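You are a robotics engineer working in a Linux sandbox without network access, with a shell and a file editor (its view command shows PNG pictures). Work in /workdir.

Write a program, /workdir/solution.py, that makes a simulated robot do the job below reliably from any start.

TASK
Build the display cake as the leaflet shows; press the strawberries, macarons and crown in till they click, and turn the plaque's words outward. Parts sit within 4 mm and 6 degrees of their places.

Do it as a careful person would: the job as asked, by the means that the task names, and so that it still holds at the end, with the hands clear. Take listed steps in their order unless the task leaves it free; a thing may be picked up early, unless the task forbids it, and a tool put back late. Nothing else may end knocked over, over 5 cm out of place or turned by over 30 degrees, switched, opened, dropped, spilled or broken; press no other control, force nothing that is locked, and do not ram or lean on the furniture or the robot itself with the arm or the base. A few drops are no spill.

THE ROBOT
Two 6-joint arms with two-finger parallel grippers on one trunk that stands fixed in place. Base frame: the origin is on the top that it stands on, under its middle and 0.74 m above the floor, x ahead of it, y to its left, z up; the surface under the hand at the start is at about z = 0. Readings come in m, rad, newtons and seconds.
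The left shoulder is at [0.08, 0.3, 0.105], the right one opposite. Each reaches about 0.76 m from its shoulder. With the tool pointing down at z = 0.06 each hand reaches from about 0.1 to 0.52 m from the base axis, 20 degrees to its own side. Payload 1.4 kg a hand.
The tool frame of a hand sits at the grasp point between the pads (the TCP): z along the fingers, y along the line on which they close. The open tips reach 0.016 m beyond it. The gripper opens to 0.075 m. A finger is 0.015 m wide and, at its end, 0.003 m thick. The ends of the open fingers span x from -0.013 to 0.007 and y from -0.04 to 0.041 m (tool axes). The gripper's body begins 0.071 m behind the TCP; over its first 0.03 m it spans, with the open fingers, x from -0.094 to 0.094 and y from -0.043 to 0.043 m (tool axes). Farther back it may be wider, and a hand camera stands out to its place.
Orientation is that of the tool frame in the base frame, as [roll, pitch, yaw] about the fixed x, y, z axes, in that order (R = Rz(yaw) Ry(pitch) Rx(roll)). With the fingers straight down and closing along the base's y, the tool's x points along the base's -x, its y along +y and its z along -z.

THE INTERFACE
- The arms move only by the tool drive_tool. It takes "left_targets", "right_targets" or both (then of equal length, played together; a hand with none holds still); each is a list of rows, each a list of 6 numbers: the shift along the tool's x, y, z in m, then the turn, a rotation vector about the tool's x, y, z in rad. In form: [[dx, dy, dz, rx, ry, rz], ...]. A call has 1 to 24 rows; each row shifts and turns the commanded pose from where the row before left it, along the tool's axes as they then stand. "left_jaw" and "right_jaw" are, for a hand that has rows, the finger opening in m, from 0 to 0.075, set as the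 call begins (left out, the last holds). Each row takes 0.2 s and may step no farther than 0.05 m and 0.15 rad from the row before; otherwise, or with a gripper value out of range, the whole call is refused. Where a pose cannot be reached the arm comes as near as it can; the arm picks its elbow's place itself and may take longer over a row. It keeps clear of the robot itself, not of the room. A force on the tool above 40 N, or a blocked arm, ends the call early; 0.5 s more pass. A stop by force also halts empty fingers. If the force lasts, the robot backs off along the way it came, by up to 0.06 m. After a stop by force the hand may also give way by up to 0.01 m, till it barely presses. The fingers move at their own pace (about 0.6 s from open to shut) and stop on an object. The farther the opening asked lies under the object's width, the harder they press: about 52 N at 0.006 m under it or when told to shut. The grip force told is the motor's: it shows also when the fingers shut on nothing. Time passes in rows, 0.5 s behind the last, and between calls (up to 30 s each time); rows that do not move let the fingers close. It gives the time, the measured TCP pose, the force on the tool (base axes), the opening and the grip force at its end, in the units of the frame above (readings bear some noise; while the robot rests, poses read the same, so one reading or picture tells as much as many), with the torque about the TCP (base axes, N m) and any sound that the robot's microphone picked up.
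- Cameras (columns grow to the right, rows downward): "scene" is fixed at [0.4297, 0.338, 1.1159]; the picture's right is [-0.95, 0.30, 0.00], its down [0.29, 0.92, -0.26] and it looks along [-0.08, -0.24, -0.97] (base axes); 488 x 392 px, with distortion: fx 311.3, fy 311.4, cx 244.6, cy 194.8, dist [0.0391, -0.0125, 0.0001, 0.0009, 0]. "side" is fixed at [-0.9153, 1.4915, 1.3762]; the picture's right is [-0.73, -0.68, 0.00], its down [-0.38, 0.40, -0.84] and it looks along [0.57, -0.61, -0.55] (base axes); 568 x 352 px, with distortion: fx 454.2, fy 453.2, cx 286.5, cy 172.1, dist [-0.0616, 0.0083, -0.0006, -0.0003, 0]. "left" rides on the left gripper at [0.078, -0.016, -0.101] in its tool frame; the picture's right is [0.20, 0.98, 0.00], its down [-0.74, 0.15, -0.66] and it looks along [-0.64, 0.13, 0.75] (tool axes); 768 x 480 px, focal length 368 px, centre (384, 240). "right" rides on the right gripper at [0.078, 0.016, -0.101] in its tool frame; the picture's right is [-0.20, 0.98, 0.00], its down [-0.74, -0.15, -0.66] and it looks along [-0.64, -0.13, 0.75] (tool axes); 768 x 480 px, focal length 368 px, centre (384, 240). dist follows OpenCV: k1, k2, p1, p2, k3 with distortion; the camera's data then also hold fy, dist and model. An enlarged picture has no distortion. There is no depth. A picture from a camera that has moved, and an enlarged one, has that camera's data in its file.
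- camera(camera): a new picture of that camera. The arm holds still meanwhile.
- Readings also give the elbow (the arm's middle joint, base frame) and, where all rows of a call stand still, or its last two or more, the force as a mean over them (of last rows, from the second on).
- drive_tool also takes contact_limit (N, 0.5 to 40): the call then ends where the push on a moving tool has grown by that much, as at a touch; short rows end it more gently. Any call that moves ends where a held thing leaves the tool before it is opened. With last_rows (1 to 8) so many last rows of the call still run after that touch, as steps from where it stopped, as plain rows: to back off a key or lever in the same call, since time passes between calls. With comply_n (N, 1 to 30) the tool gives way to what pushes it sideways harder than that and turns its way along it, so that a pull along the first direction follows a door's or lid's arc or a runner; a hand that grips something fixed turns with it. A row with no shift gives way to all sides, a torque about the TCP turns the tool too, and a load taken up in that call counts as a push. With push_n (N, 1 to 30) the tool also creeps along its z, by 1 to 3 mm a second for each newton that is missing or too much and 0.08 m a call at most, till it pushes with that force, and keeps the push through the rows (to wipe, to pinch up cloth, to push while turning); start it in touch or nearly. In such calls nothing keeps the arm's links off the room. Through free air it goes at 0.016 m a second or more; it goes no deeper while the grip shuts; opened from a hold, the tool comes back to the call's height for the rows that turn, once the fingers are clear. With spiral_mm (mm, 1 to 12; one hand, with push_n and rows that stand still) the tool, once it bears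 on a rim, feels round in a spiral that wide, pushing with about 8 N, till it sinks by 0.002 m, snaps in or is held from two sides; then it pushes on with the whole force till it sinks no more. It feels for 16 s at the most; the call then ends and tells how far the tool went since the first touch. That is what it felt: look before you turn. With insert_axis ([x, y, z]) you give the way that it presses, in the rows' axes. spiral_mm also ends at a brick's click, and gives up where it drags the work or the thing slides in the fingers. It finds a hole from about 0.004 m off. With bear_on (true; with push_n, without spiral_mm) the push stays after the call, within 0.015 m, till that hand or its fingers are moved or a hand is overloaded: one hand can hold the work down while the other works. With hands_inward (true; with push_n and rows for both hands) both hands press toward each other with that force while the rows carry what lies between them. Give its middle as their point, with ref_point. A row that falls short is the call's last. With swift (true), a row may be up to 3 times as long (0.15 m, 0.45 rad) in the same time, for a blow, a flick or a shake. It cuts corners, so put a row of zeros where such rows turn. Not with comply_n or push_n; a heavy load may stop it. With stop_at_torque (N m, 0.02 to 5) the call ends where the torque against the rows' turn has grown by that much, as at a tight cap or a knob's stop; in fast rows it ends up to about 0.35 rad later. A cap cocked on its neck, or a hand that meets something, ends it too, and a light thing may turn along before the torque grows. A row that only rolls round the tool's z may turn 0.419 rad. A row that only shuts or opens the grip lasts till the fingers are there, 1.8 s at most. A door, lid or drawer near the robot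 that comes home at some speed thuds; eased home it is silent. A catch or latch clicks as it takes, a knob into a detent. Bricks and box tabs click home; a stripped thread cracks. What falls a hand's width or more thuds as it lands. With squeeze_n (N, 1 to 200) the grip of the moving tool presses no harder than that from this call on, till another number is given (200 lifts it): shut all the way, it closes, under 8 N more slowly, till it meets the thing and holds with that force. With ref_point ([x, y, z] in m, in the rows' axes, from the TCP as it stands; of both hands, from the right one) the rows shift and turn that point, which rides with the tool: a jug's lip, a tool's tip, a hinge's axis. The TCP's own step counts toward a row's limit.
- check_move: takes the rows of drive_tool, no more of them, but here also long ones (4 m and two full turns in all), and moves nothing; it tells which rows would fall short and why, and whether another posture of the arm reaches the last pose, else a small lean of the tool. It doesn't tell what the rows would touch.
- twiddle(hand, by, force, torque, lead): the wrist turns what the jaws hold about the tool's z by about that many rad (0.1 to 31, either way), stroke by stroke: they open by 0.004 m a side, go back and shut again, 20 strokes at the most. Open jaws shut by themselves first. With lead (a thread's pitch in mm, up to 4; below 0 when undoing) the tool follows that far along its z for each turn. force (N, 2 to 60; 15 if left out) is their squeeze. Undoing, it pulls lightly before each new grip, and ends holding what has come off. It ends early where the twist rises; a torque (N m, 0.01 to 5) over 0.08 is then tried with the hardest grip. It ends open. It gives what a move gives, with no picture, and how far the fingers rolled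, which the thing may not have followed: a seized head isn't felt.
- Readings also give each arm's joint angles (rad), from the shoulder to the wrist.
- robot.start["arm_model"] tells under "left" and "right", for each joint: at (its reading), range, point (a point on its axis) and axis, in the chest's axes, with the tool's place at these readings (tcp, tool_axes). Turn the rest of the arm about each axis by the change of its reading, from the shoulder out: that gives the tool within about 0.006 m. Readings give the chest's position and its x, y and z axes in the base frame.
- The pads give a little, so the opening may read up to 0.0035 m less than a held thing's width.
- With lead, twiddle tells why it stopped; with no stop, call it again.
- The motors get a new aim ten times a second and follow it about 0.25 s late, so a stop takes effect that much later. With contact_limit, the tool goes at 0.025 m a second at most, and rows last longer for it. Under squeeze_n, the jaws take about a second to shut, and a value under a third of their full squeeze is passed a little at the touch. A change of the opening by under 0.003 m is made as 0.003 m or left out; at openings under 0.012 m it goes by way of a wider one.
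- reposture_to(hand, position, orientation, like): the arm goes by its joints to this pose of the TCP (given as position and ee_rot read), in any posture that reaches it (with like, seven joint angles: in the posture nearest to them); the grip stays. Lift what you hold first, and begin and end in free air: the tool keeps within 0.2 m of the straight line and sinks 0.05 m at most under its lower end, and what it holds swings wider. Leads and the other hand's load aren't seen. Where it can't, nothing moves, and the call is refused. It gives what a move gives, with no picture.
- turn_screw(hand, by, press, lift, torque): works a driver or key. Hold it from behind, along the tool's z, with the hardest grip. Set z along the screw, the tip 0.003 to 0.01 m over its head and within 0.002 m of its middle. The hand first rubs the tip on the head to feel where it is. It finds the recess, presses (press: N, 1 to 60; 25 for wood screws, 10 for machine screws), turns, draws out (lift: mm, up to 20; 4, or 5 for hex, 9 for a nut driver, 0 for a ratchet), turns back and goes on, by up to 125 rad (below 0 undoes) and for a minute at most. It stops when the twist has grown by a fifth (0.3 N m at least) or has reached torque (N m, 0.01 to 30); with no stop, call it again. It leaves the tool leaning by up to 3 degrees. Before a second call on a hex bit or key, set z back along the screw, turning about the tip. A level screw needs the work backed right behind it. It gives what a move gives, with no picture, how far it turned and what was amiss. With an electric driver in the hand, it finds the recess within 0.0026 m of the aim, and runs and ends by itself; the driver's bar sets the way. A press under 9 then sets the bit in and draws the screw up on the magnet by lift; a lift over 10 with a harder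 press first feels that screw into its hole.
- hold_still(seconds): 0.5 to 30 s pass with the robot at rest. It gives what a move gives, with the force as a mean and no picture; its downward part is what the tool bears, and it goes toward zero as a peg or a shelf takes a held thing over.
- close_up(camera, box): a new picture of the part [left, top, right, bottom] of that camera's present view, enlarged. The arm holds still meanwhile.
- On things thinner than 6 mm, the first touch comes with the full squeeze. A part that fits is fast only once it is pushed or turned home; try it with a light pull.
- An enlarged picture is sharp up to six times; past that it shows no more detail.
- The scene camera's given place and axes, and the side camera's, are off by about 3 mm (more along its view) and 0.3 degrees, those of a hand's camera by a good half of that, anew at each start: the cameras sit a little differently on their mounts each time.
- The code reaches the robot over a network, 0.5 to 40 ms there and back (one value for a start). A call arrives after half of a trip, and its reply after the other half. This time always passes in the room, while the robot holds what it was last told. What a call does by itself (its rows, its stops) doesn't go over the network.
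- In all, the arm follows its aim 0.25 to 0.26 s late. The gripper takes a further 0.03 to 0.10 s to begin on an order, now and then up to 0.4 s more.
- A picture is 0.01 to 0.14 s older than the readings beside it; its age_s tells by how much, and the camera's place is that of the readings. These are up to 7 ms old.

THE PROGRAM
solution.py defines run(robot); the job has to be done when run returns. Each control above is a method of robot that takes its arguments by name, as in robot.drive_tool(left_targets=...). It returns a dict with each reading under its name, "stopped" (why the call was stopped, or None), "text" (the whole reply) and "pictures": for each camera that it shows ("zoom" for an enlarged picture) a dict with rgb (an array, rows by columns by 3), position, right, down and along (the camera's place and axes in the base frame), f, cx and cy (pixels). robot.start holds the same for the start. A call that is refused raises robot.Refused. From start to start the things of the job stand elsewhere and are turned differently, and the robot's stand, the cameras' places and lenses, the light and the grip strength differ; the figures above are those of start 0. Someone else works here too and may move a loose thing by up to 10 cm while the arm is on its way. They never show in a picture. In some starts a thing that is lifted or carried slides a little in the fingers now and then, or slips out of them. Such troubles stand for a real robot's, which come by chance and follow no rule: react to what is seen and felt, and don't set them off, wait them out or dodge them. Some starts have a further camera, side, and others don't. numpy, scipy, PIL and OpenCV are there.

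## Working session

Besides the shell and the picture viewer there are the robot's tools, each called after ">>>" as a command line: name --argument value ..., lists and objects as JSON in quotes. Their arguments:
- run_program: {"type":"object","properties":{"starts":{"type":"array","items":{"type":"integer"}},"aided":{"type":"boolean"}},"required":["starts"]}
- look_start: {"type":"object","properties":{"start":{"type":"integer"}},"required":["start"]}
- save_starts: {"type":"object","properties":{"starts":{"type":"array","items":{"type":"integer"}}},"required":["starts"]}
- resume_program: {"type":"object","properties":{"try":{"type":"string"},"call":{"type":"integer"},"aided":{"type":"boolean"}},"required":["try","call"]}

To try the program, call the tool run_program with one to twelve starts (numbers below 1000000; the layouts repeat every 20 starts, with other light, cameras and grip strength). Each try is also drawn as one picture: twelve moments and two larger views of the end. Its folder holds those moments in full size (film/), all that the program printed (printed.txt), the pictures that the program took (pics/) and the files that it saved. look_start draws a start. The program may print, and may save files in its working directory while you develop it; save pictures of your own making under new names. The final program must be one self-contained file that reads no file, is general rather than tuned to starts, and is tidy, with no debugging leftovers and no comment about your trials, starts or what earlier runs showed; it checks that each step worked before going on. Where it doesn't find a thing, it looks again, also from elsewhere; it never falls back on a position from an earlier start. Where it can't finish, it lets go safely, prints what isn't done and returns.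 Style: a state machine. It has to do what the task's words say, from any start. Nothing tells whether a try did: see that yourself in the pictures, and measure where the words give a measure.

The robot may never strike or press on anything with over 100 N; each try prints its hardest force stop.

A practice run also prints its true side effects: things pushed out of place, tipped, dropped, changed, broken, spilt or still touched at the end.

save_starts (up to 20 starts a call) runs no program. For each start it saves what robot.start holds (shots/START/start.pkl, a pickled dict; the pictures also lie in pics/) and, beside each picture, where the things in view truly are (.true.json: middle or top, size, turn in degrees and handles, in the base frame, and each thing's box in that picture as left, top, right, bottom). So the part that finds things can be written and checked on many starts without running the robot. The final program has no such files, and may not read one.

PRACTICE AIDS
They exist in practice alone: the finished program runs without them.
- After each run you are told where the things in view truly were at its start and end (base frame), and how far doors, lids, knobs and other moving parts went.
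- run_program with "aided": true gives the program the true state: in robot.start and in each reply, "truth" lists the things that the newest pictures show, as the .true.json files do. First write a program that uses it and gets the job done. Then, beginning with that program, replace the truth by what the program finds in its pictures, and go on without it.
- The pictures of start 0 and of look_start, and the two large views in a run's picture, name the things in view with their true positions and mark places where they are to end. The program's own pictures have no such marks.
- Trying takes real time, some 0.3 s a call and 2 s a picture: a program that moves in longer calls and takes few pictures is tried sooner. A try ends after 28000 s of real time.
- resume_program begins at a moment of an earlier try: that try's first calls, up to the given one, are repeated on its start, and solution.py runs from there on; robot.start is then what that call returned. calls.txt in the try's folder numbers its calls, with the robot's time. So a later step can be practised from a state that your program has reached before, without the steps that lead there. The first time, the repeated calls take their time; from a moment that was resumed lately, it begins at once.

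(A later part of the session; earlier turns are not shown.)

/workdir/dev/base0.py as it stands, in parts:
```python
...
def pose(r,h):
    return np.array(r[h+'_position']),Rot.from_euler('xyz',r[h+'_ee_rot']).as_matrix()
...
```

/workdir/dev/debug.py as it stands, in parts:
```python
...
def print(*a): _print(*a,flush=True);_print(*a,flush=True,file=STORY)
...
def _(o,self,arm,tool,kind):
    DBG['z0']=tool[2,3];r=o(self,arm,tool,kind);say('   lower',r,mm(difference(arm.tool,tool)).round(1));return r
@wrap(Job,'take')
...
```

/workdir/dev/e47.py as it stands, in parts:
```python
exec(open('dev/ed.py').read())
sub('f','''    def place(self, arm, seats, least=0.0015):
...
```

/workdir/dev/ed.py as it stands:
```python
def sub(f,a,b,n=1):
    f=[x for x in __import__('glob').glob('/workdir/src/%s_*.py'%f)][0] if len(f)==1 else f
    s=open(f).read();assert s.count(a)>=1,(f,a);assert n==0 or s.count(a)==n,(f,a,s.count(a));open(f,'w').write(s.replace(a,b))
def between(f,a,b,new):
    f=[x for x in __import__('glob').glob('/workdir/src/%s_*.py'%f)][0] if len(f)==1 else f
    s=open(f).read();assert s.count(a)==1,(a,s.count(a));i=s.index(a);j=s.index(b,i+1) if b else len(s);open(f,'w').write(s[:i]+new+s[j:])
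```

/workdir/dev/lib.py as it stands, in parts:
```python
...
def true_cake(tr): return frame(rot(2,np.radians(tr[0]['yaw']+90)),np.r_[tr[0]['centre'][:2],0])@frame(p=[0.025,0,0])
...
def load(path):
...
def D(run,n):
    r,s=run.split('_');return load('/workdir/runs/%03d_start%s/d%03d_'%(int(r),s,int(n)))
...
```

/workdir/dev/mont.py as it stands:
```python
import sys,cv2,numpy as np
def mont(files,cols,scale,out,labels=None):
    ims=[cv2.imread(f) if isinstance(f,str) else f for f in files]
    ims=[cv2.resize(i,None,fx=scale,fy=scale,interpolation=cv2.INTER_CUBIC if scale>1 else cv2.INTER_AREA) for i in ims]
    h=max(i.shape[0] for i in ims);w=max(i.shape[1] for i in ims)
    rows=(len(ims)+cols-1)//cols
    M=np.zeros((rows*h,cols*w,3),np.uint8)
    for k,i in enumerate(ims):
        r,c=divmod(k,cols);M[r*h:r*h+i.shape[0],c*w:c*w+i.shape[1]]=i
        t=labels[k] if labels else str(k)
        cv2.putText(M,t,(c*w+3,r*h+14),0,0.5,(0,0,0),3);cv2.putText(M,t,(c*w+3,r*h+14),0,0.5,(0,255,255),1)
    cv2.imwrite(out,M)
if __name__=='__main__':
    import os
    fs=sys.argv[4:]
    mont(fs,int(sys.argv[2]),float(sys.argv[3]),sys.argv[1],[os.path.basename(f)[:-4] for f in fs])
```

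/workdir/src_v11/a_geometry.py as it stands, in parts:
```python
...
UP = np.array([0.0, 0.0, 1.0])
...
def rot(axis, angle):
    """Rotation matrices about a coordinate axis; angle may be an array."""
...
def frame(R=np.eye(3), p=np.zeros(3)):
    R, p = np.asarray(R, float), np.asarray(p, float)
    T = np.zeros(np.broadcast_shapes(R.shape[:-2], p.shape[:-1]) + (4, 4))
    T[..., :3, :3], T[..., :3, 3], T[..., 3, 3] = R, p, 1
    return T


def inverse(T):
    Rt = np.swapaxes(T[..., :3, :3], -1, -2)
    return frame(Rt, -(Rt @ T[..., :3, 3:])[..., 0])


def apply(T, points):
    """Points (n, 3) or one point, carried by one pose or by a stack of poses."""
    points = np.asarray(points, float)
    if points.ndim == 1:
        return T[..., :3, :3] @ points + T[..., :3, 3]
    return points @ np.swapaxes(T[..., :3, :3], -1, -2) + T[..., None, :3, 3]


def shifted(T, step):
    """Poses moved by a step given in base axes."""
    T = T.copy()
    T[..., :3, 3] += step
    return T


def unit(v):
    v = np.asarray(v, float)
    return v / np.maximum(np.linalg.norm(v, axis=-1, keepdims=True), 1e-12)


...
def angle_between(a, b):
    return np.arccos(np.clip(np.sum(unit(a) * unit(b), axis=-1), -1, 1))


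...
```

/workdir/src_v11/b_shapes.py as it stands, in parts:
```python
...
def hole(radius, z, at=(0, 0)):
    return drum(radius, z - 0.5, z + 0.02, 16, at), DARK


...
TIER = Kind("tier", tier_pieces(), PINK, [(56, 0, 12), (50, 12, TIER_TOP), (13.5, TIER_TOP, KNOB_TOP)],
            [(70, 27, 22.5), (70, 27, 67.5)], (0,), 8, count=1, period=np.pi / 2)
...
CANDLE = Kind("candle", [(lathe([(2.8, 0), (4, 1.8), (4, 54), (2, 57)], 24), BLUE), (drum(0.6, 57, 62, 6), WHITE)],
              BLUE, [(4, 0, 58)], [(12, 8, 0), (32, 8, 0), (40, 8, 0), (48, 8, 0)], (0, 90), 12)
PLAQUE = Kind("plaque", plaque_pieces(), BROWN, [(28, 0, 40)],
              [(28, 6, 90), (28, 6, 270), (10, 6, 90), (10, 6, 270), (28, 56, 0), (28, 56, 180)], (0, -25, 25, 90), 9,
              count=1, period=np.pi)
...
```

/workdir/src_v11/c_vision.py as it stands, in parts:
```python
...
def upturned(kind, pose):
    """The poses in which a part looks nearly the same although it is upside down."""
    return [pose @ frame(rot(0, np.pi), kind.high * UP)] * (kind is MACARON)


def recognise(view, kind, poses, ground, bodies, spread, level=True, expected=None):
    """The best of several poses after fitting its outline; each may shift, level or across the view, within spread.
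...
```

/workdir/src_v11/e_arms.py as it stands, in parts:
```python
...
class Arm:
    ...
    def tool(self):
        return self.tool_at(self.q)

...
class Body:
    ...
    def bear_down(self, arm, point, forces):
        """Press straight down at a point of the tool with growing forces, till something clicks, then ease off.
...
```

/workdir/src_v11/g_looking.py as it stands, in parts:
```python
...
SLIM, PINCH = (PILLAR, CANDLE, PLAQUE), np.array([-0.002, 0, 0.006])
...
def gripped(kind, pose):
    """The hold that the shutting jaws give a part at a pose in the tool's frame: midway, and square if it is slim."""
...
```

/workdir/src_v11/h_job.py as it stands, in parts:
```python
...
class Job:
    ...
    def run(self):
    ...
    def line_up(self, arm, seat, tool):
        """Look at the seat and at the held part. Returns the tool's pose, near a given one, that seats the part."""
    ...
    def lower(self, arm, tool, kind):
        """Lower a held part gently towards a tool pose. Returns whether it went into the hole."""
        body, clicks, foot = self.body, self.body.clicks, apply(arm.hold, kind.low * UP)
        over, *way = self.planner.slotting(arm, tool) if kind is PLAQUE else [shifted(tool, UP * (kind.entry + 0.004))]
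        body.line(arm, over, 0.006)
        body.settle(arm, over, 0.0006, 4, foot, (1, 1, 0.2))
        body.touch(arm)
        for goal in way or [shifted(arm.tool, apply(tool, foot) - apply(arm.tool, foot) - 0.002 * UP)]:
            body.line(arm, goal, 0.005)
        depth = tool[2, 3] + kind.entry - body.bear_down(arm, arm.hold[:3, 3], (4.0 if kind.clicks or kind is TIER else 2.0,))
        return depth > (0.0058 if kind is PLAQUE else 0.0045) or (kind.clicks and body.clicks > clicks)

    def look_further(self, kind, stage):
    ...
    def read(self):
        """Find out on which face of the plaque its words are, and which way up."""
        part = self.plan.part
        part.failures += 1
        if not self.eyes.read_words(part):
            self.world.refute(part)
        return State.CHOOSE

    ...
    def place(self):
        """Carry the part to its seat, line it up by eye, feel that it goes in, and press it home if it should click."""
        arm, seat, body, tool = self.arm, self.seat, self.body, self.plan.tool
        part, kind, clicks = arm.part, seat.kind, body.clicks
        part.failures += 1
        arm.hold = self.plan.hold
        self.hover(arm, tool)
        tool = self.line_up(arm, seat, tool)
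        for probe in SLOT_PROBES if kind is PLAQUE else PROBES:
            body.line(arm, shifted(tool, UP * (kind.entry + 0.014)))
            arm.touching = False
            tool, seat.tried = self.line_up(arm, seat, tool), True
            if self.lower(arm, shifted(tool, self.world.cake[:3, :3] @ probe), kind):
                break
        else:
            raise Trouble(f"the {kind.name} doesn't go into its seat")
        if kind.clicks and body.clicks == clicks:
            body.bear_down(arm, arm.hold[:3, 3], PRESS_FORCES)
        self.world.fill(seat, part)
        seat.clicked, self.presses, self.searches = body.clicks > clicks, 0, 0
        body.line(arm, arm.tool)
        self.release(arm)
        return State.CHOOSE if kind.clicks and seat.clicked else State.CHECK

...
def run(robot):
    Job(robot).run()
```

View /workdir/view/a.png

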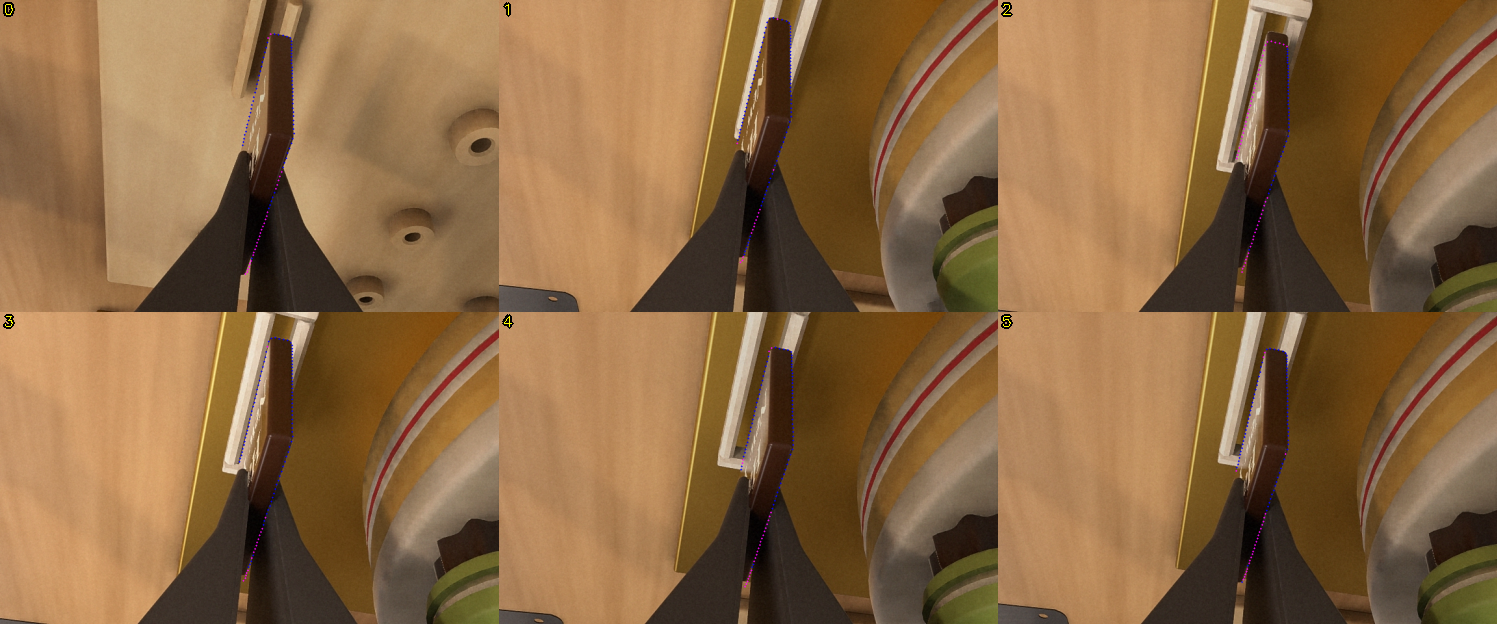

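```bash
cd /workdir && cat > dev/t64.py <<'EOF'
# in-hand benchmark with variants of the prior
exec(open('dev/lib.py').read())
np.set_printoptions(precision=1)
from multiprocessing import Pool
def tl(T): return np.degrees(angle_between(T[:3,2],UP))
def variant(sx,sz,pp,extra):
    def hs(view, kind, hold, bodies, down):
        def pitched(angles): return [frame(R, PINCH - R @ PINCH) @ hold for R in rot(1, angles)]
        def fitted(poses, shift, pitch, expected=None):
            return recognise(view, kind, poses, [], bodies, (shift[0], 0.0012, shift[1], 0.04, pitch, 0.04), False, expected)
        hold = gripped(kind, hold) if kind in SLIM else hold
        pitch = pp if kind in SLIM or kind is TIER else 0.04
        kept = fitted(pitched(np.array([0, -3, 3]) * pitch) + upturned(kind, hold)+[shifted(hold, 0.004 * unit(down * [1, 0, 1]))]*extra, (sx,sz), pitch, hold)
        if kept.share > 0.85 and kept.quality > 0.4: return kept
        slid = fitted([shifted(hold, way * unit(down * [1, 0, 1])) for way in (0.006, 0.011, 0.016, 0.021)], (sx,sz), pitch)
        swung = fitted(pitched(0.16 * np.r_[-5:-1, 2:6]), (0.004,0.004), 0.12)
        return max(((kept, 0.0), (slid, 0.15), (swung, 0.3)), key=lambda entry: entry[0].rank - entry[1])[0]
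    return hs
V=eval(sys.argv[2]);FS=[variant(*v) for v in V]
def job(run):
    r,s=run.split('_');d1=D(run,1)
    if not d1['truth']: return []
    ck=[t for t in d1['truth'] if 'display' in t['name']][0];C=d1['bodies'][0][1]@inverse(true_cake([ck]));out=[];cnt=0
    for f in sorted(glob.glob('runs/%03d_start%s/d*_*.pkl'%(int(r),s))):
        if 'look' in f or 'offered' in f: cnt=0;holds=None;e0=None
        if 'held' not in f or KS not in f: continue
        cnt+=1
        if cnt>4: continue
        d=load(f);k=d['kind'];T=d['extra']['tool']
        if holds is None: holds=[d['extra']['prior']]*len(V)
        for i,F in enumerate(FS):
            s=F(d['view'],k,holds[i],[(a,inverse(T)@b) for a,b in d['bodies']],-T[2,:3]);holds[i]=s.pose if s else holds[i]
        L=[t for t in d['truth'] if k.name in t['name']];cen=lambda P:apply(T@P,k.shape.centre-0.0025*UP*(k is CANDLE))
        if not L: continue
        t=min(L,key=lambda t:np.linalg.norm(apply(C,t['centre'])-cen(holds[0])))
        if np.linalg.norm(apply(C,t['centre'])-cen(holds[0]))>.03 or cnt<3: continue
        out.append((run+':'+f.split('/')[-1][1:4],[np.r_[(cen(P)-apply(C,t['centre']))*1000,tl(T@P)-t['tilt']] for P in holds]))
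    return out
KS=sys.argv[1]
runs=['%d_%s'%(int(p[5:8]),p.split('start')[1].split('/')[0]) for p in sorted(glob.glob('runs/0[23]*/story.txt')) if int(p[5:8])>=int(sys.argv[3])]
R=sum(Pool(2).map(job,runs,1),[]);E=np.array([r[1] for r in R]);N=np.linalg.norm(E[...,:3],axis=-1)
for i,v in enumerate(V): print(v,len(E),'mean %.2f >3mm %d z rms %.2f |z|>2 %d'%(N[:,i].mean(),(N[:,i]>3).sum(),np.sqrt(np.mean(E[:,i,2]**2)),(abs(E[:,i,2])>2).sum()))
for r,e in zip(R,E):
    if np.abs(e[:,2]).max()>2: print(r[0],*e)
EOF
time OMP_NUM_THREADS=1 OPENBLAS_NUM_THREADS=1 timeout 570 python3 dev/t64.py plaque "[(.003,.003,.017,0),(.001,.003,.017,0),(.0005,.003,.03,0),(.001,.004,.03,1)]" 21
```

```text
(0.003, 0.003, 0.017, 0) 50 mean 2.49 >3mm 8 z rms 3.47 |z|>2 9
(0.001, 0.003, 0.017, 0) 50 mean 2.46 >3mm 6 z rms 3.75 |z|>2 9
(0.0005, 0.003, 0.03, 0) 50 mean 2.70 >3mm 14 z rms 3.99 |z|>2 13
(0.001, 0.004, 0.03, 1) 50 mean 2.47 >3mm 11 z rms 3.36 |z|>2 11
21_24:172 [-2.1  4.2  3.2  1.9] [-1.7  3.3 -1.6  3.9] [-1.5  2.3 -2.3  2.5] [-1.5  2.5 -1.9  2.5]
21_31:163 [-0.8  0.3  0.1  0.3] [-0.8  0.4  0.3  0.3] [-0.9  0.2 -5.4  2.6] [-0.9  0.6 -5.1  2.7]
22_24:157 [-0.3  0.7 -1.3 -0.7] [-0.1  0.1 -2.6 -0.8] [-0.1 -0.4 -3.5 -0.7] [-0.1 -0.2 -3.1 -0.7]
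22_26:155 [ 0.1 -3.5 -3.2  0. ] [-0.5 -0.9  0.  -0.1] [-0.5 -0.8  0.1  0.1] [-0.6 -0.9  0.  -0.1]
22_27:160 [-0.7 -0.4  1.2 -1. ] [ 0.  -2.1 -3.5 -1.8] [-0.4 -3.1  2.2  4.7] [-0.4 -1.   0.6 -0.1]
23_20:011 [-0.5 -1.2 -2.1  0.8] [-0.8 -0.4  0.1 -1.2] [-0.8 -0.5  0.  -0.6] [-0.7 -0.8 -0.6 -1.1]
24_21:013 [-2.2  7.  17.1 -3.7] [-2.2  6.5 17.8 -1.3] [-2.2  7.1 19.  -3.2] [-2.2  7.  17.1 -3.7]
24_21:015 [-3.7  8.  15.1  1.7] [-2.1  6.3 17.7 -0.2] [-3.9  6.6 17.3  1.9] [-3.3  6.5 12.   1. ]
24_28:013 [-0.3  0.5  3.1 -1.8] [-0.3  0.3  2.9 -1.3] [-0.4 -1.6  3.5  1.1] [-0.5 -1.8  4.1  1.8]
24_28:015 [-0.6 -0.4  2.1 -0.5] [-0.5  0.   2.5 -0.6] [-0.6 -1.4  2.8  2.3] [-0.8 -1.7  3.5  3.3]
26_34:165 [-0.9  0.6  2.  -0.4] [-0.7 -0.2  1.  -0.6] [-0.4 -0.4  3.8  4.2] [-0.4 -0.4  3.7  4.2]
26_36:161 [ 0.1 -3.5  0.1  0.8] [-0.3 -2.2  2.1  0.4] [-0.5 -1.9  2.4  0.2] [-0.4 -2.2  2.   0.5]
26_37:165 [-0.8  0.1  0.7  0. ] [-0.8 -0.   0.5  0. ] [-0.8 -0.1  0.5  0.1] [-0.9 -0.4  3.3  4.8]
30_1001:161 [-1.4  0.9  1.2  1.8] [-1.   0.4  0.8 -0.6] [-1.9  0.6 -2.8  1.3] [-1.4  0.5  0.6 -0. ]
30_1006:157 [-1.   0.1  2.6  0.5] [-0.9 -0.2  2.1  0.4] [-0.8 -0.4  2.   0.5] [-0.9 -0.2  2.2  0.5]
30_1016:150 [-2.  -2.4 -1.3  0.5] [-1.9 -3.  -2.2  0.5] [-1.7 -3.8 -3.3  1. ] [-1.8 -3.4 -3.   1.1]
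31_1016:165 [-0.9 -3.3 -2.7 -2.7] [-1.3 -1.5 -0.7 -2.5] [-1.5 -1.2  0.4 -0.9] [-1.4 -1.5  0.  -1. ]
31_9:172 [ 0.9 -1.4 -0.6 -0.4] [ 0.7 -2.6  0.4 -2.1] [ 1.1 -2.2 -2.1  1.5] [ 0.1 -1.5 -0.8  2.9]
real	1m27.725s
user	2m41.208s
sys	0m0.350s
```

```bash
cd /workdir && cat > dev/e48.py <<'EOF'
exec(open('dev/ed.py').read())
sub('h','''        """Lower a held part gently towards a tool pose. Returns whether it went into the hole."""
        body, clicks, foot = self.body, self.body.clicks, apply(arm.hold, kind.low * UP)
''','''        """Lower a held part gently towards a tool pose. Returns how deep it seems to have gone into the hole."""
        body, foot = self.body, apply(arm.hold, kind.low * UP)
''')
sub('h','''        depth = tool[2, 3] + kind.entry - body.bear_down(arm, arm.hold[:3, 3], (4.0 if kind.clicks or kind is TIER else 2.0,))
        return depth > (0.0058 if kind is PLAQUE else 0.0045) or (kind.clicks and body.clicks > clicks)
''','''        return tool[2, 3] + kind.entry - body.bear_down(arm, arm.hold[:3, 3], (4.0 if kind.clicks or kind is TIER else 2.0,))
''')
sub('h','''        tool = self.line_up(arm, seat, tool)
        for probe''','''        tool, rim = self.line_up(arm, seat, tool), 0.0
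        for probe''')
sub('h','''            if self.lower(arm, shifted(tool, self.world.cake[:3, :3] @ probe), kind):
                break
''','''            depth = self.lower(arm, shifted(tool, self.world.cake[:3, :3] @ probe), kind)
            if depth - rim > (0.0058 if kind is PLAQUE else 0.0045) or (kind.clicks and body.clicks > clicks):
                break
            rim = np.clip(depth + 0.001, -0.004, 0)  # a part that stops early hangs lower in the fingers than it looks
''')
EOF
python3 dev/e48.py; awk 'length>130{print FILENAME": "FNR}' src/*.py; grep -B8 -A16 "hand_over: the left" runs/031_start9/story.txt | cut -c1-200; grep -B5 -A5 "d089_offe" runs/031_start1006/story.txt | cut -c1-200
```

```text
[ 729] PICK right pillar tilt 92 at [ 352. -497.    8.] merit -11.8 angle 80 w 15 tool tilt 12 cpu 1.1
[ 737] d096_look_pillar q0.75 sh0.94 moved [ 0.5 -0.3  2.2] turned 3 TRUE err [2.3 0.2 1.1] tilt 90/90
[ 743]    take w 13.9 F [-0.7  0.5  1.2] shift [-1.5  1.  -0.5] sag [-2.2  3.2 -5.4  8.1  1.3 -1.5] lead [-3.6  8.6  9.2 10.   8.4 -3.1]
[ 744] d097_held_pillar w13.9 q0.24 sh0.87 moved [ 1.1 -0.4 -1.1] angle 80->80 side 0.1 TRUE err [1.9 0.4 2. ] tilt 90/90
[ 744] HAND_OVER left  merit -2.0 angle 30 w 18 tool tilt 84 cpu 0.7
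[ 760] d098_offered_pillar w13.6 q0.17 sh0.90 moved [ 1.2 -1.3 -0.3] angle -150->-150 side -0.0 TRUE err [ 0.2  1.9 -1.4] tilt 104/76
[ 761]    LAG left [ 0.3 -1.5 -7.2] of 9.0 sag [  3.5   7.1 -13.4   0.1  -5.4  -5.1] lead [ -3.4   2.3 -14.3  -3.9   6.5  -7.8]
[ 762]    LAG left [  6.    6.1 -10.8] of 9.0 sag [  3.5   7.1 -13.4   0.1  -5.4  -5.1] lead [ -5.   12.  -10.   -8.3   6.5  -6.3]
hand_over: the left hand has met something
[ 773] resurvey  {} cake [328.5 -11.6] tilts ca0 ca0 ca0 ca0 pl0 cr3
[ 773] d102_held_pillar w13.4 q0.31 sh0.88 moved [ 0.4 -0.1  0.4] angle 80->81 side 0.2 TRUE err [2.2 2.1 0.5] tilt 21/158
[ 773] HAND_OVER left  merit -2.1 angle 30 w 18 tool tilt 71 cpu 0.7
[ 791] d103_offered_pillar w13.4 q0.17 sh0.92 moved [ 1.5 -0.2  0.1] angle -150->-150 side -0.8 TRUE err [ 0.8  0.8 -0.5] tilt 112/68
[ 792]    LAG left [ 2.1 -0.1 -5.8] of 9.0 sag [  6.3   1.6 -11.    3.7  -6.   -7. ] lead [  2.2   3.5 -14.1  -4.9  -7.7   2.4]
[ 796]    take w 16.7 F [0.1 0.3 0.3] shift [ 0.1  0.8 -1.4] sag [  7.9   1.1 -12.9   5.5  -8.4  -6.8] lead [ -0.2  -8.1 -10.4   9.5   7.6   3.9]
[ 799] d104_held_pillar w16.7 q0.26 sh0.83 moved [-0.1  0.5  0.2] angle 30->30 side 0.0 TRUE err [ 0.5  1.  -0.2] tilt 68/68
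[ 799] PLACE left seat 11 merit -0.9 angle 30 w 19 tool tilt 30 cpu 0.4
[ 808] d105_seat sh 1.00 n 42 [ 0.1  0.7  0.7 -0.1 -0.9 -0.8]
[ 808] d106_held_pillar w16.7 q0.44 sh0.86 moved [-0.2 -0.5 -0.2] angle 30->30 side -0.0 TRUE err [0.  1.1 1.3] tilt 0/0
[ 810] d107_seat sh 0.89 n 382 [0. 0. 0. 0. 0. 0.]
[ 810] d108_held_pillar w16.7 q0.27 sh0.88 moved [ 0.2 -0.1  0.6] angle 30->30 side 0.0 TRUE err [-0.2  1.2  0.6] tilt 0/0
[ 815]    bear 5N 0.3, 3N -0.2, 0N 0.2
[ 815]    lower True [-0.4  0.4  0.2 -5.3 -4.9  1.1]
[ 818] d109_check_pillar True q0.32 sh0.92 [ -0.  -0.   1.  -3.   1. 138.] nominal TRUE err [-0.8  1.  -0.5] tilt 0/0
[ 818] REVIEW
[ 637] PICK right pillar tilt 87 at [ 414. -240.   18.] merit -7.8 angle 80 w 15 tool tilt 14 cpu 1.3
[ 646] d087_look_pillar q0.45 sh0.87 moved [-0.5  1.1 -1.8] turned 5 TRUE err [-1.9  0.4  0.6] tilt 92/87
[ 652]    take w 14.0 F [-1.8  0.8  0.2] shift [ 0.4 -0.1  0.3] sag [  2.3  -3.8 -10.3  10.7  -0.7  -0.2] lead [ 2.9  9.1  3.9 -1.7 -7.3 -4.6]
[ 654] d088_held_pillar w14.0 q0.20 sh0.94 moved [ 1.2 -1.1 -0.6] angle 90->93 side -0.5 TRUE err [-1.   0.9  1.9] tilt 94/86
[ 654] HAND_OVER left  merit -2.9 angle 30 w 18 tool tilt 78 cpu 0.7
[ 666] d089_offered_pillar w14.0 NONE q-0.44 sh0.87 moved [2.4 0.3 0.1] angle -150->-151 side 0.6 TRUE err [-0.7  1.  -1. ] tilt 120/60
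[ 671]    take w 16.8 F [-0.7  1.3  0.3] shift [-0.6 -0.2 -0.2] sag [ 1.9 -4.9 -1.5 -1.  -4.4  2.6] lead [ 3.7  7.7 -5.4 11.3 -6.   1.5]
[ 674] d090_held_pillar w16.8 NONE q-0.57 sh0.78 moved [-0.4  0.4  0.4] angle 30->30 side 0.0 TRUE err [-0.5  0.6 -0.2] tilt 60/60
[ 674] PLACE left seat 8 merit -2.6 angle 30 w 19 tool tilt 30 cpu 0.4
[ 682] d091_seat sh 0.98 n 46 [-0.3  0.6 -0.3 -0.1  1.4  0.4]
[ 682] d092_held_pillar w16.8 q0.30 sh0.82 moved [-0.2 -0.3 -0.1] angle 30->30 side -0.1 TRUE err [-1.4  1.3  0.8] tilt 0/0
```

```bash
cd /workdir && sed -i "s/say('   lower',r,mm/say('   lower',bool(r>(0.0058 if kind is PLAQUE else 0.0045)),mm/" dev/debug.py && cat src/*.py > solution.py && python3 -m py_compile solution.py && (python3 -m pyflakes solution.py 2>&1 | head -5); cp -r src src_v12; cp solution.py solution_v12.py; sed -n '/    def place(self):/,/    def check/p' src/h_job.py; head -30 solution.py
```

```text
python3.13: No module named pyflakes
    def place(self):
        """Carry the part to its seat, line it up by eye, feel that it goes in, and press it home if it should click."""
        arm, seat, body, tool = self.arm, self.seat, self.body, self.plan.tool
        part, kind, clicks = arm.part, seat.kind, body.clicks
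        part.failures += 1
        arm.hold = self.plan.hold
        self.hover(arm, tool)
        tool, rim = self.line_up(arm, seat, tool), 0.0
        for probe in SLOT_PROBES if kind is PLAQUE else PROBES:
            body.line(arm, shifted(tool, UP * (kind.entry + 0.014)))
            arm.touching = False
            tool, seat.tried = self.line_up(arm, seat, tool), True
            depth = self.lower(arm, shifted(tool, self.world.cake[:3, :3] @ probe), kind)
            if depth - rim > (0.0058 if kind is PLAQUE else 0.0045) or (kind.clicks and body.clicks > clicks):
                break
            rim = np.clip(depth + 0.001, -0.004, 0)  # a part that stops early hangs lower in the fingers than it looks
        else:
            raise Trouble(f"the {kind.name} doesn't go into its seat")
        if kind.clicks and body.clicks == clicks:
            body.bear_down(arm, arm.hold[:3, 3], PRESS_FORCES)
        self.world.fill(seat, part)
        seat.clicked, self.presses, self.searches = body.clicks > clicks, 0, 0
        body.line(arm, arm.tool)
        self.release(arm)
        return State.CHOOSE if kind.clicks and seat.clicked else State.CHECK

    def check(self):
"""Builds the display cake in the leaflet's order: strawberries, macarons, pillars, tier, crown, candles, plaque.

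The scene camera finds the cake and the parts by fitting their outlines. Each arm learns its own errors by looking at
the cake, and its hand's camera then guides every pick and every placing. A part counts as home once its click has been
heard or, if it has none, once it has been seen in its seat. The state machine is the class Job at the end of the file.
"""

import contextlib
import enum
import functools
import itertools

import cv2
import numpy as np
from scipy import ndimage
from scipy.optimize import least_squares
from scipy.sparse.csgraph import dijkstra
from scipy.spatial import ConvexHull
from scipy.spatial.distance import cdist
from scipy.spatial.transform import Rotation

# ---------------------------------------------------------------- geometry

UP = np.array([0.0, 0.0, 1.0])
HANDS = ("left", "right")
SIDE = {"left": 1.0, "right": -1.0}
OTHER = {"left": "right", "right": "left"}


def rot(axis, angle):
```

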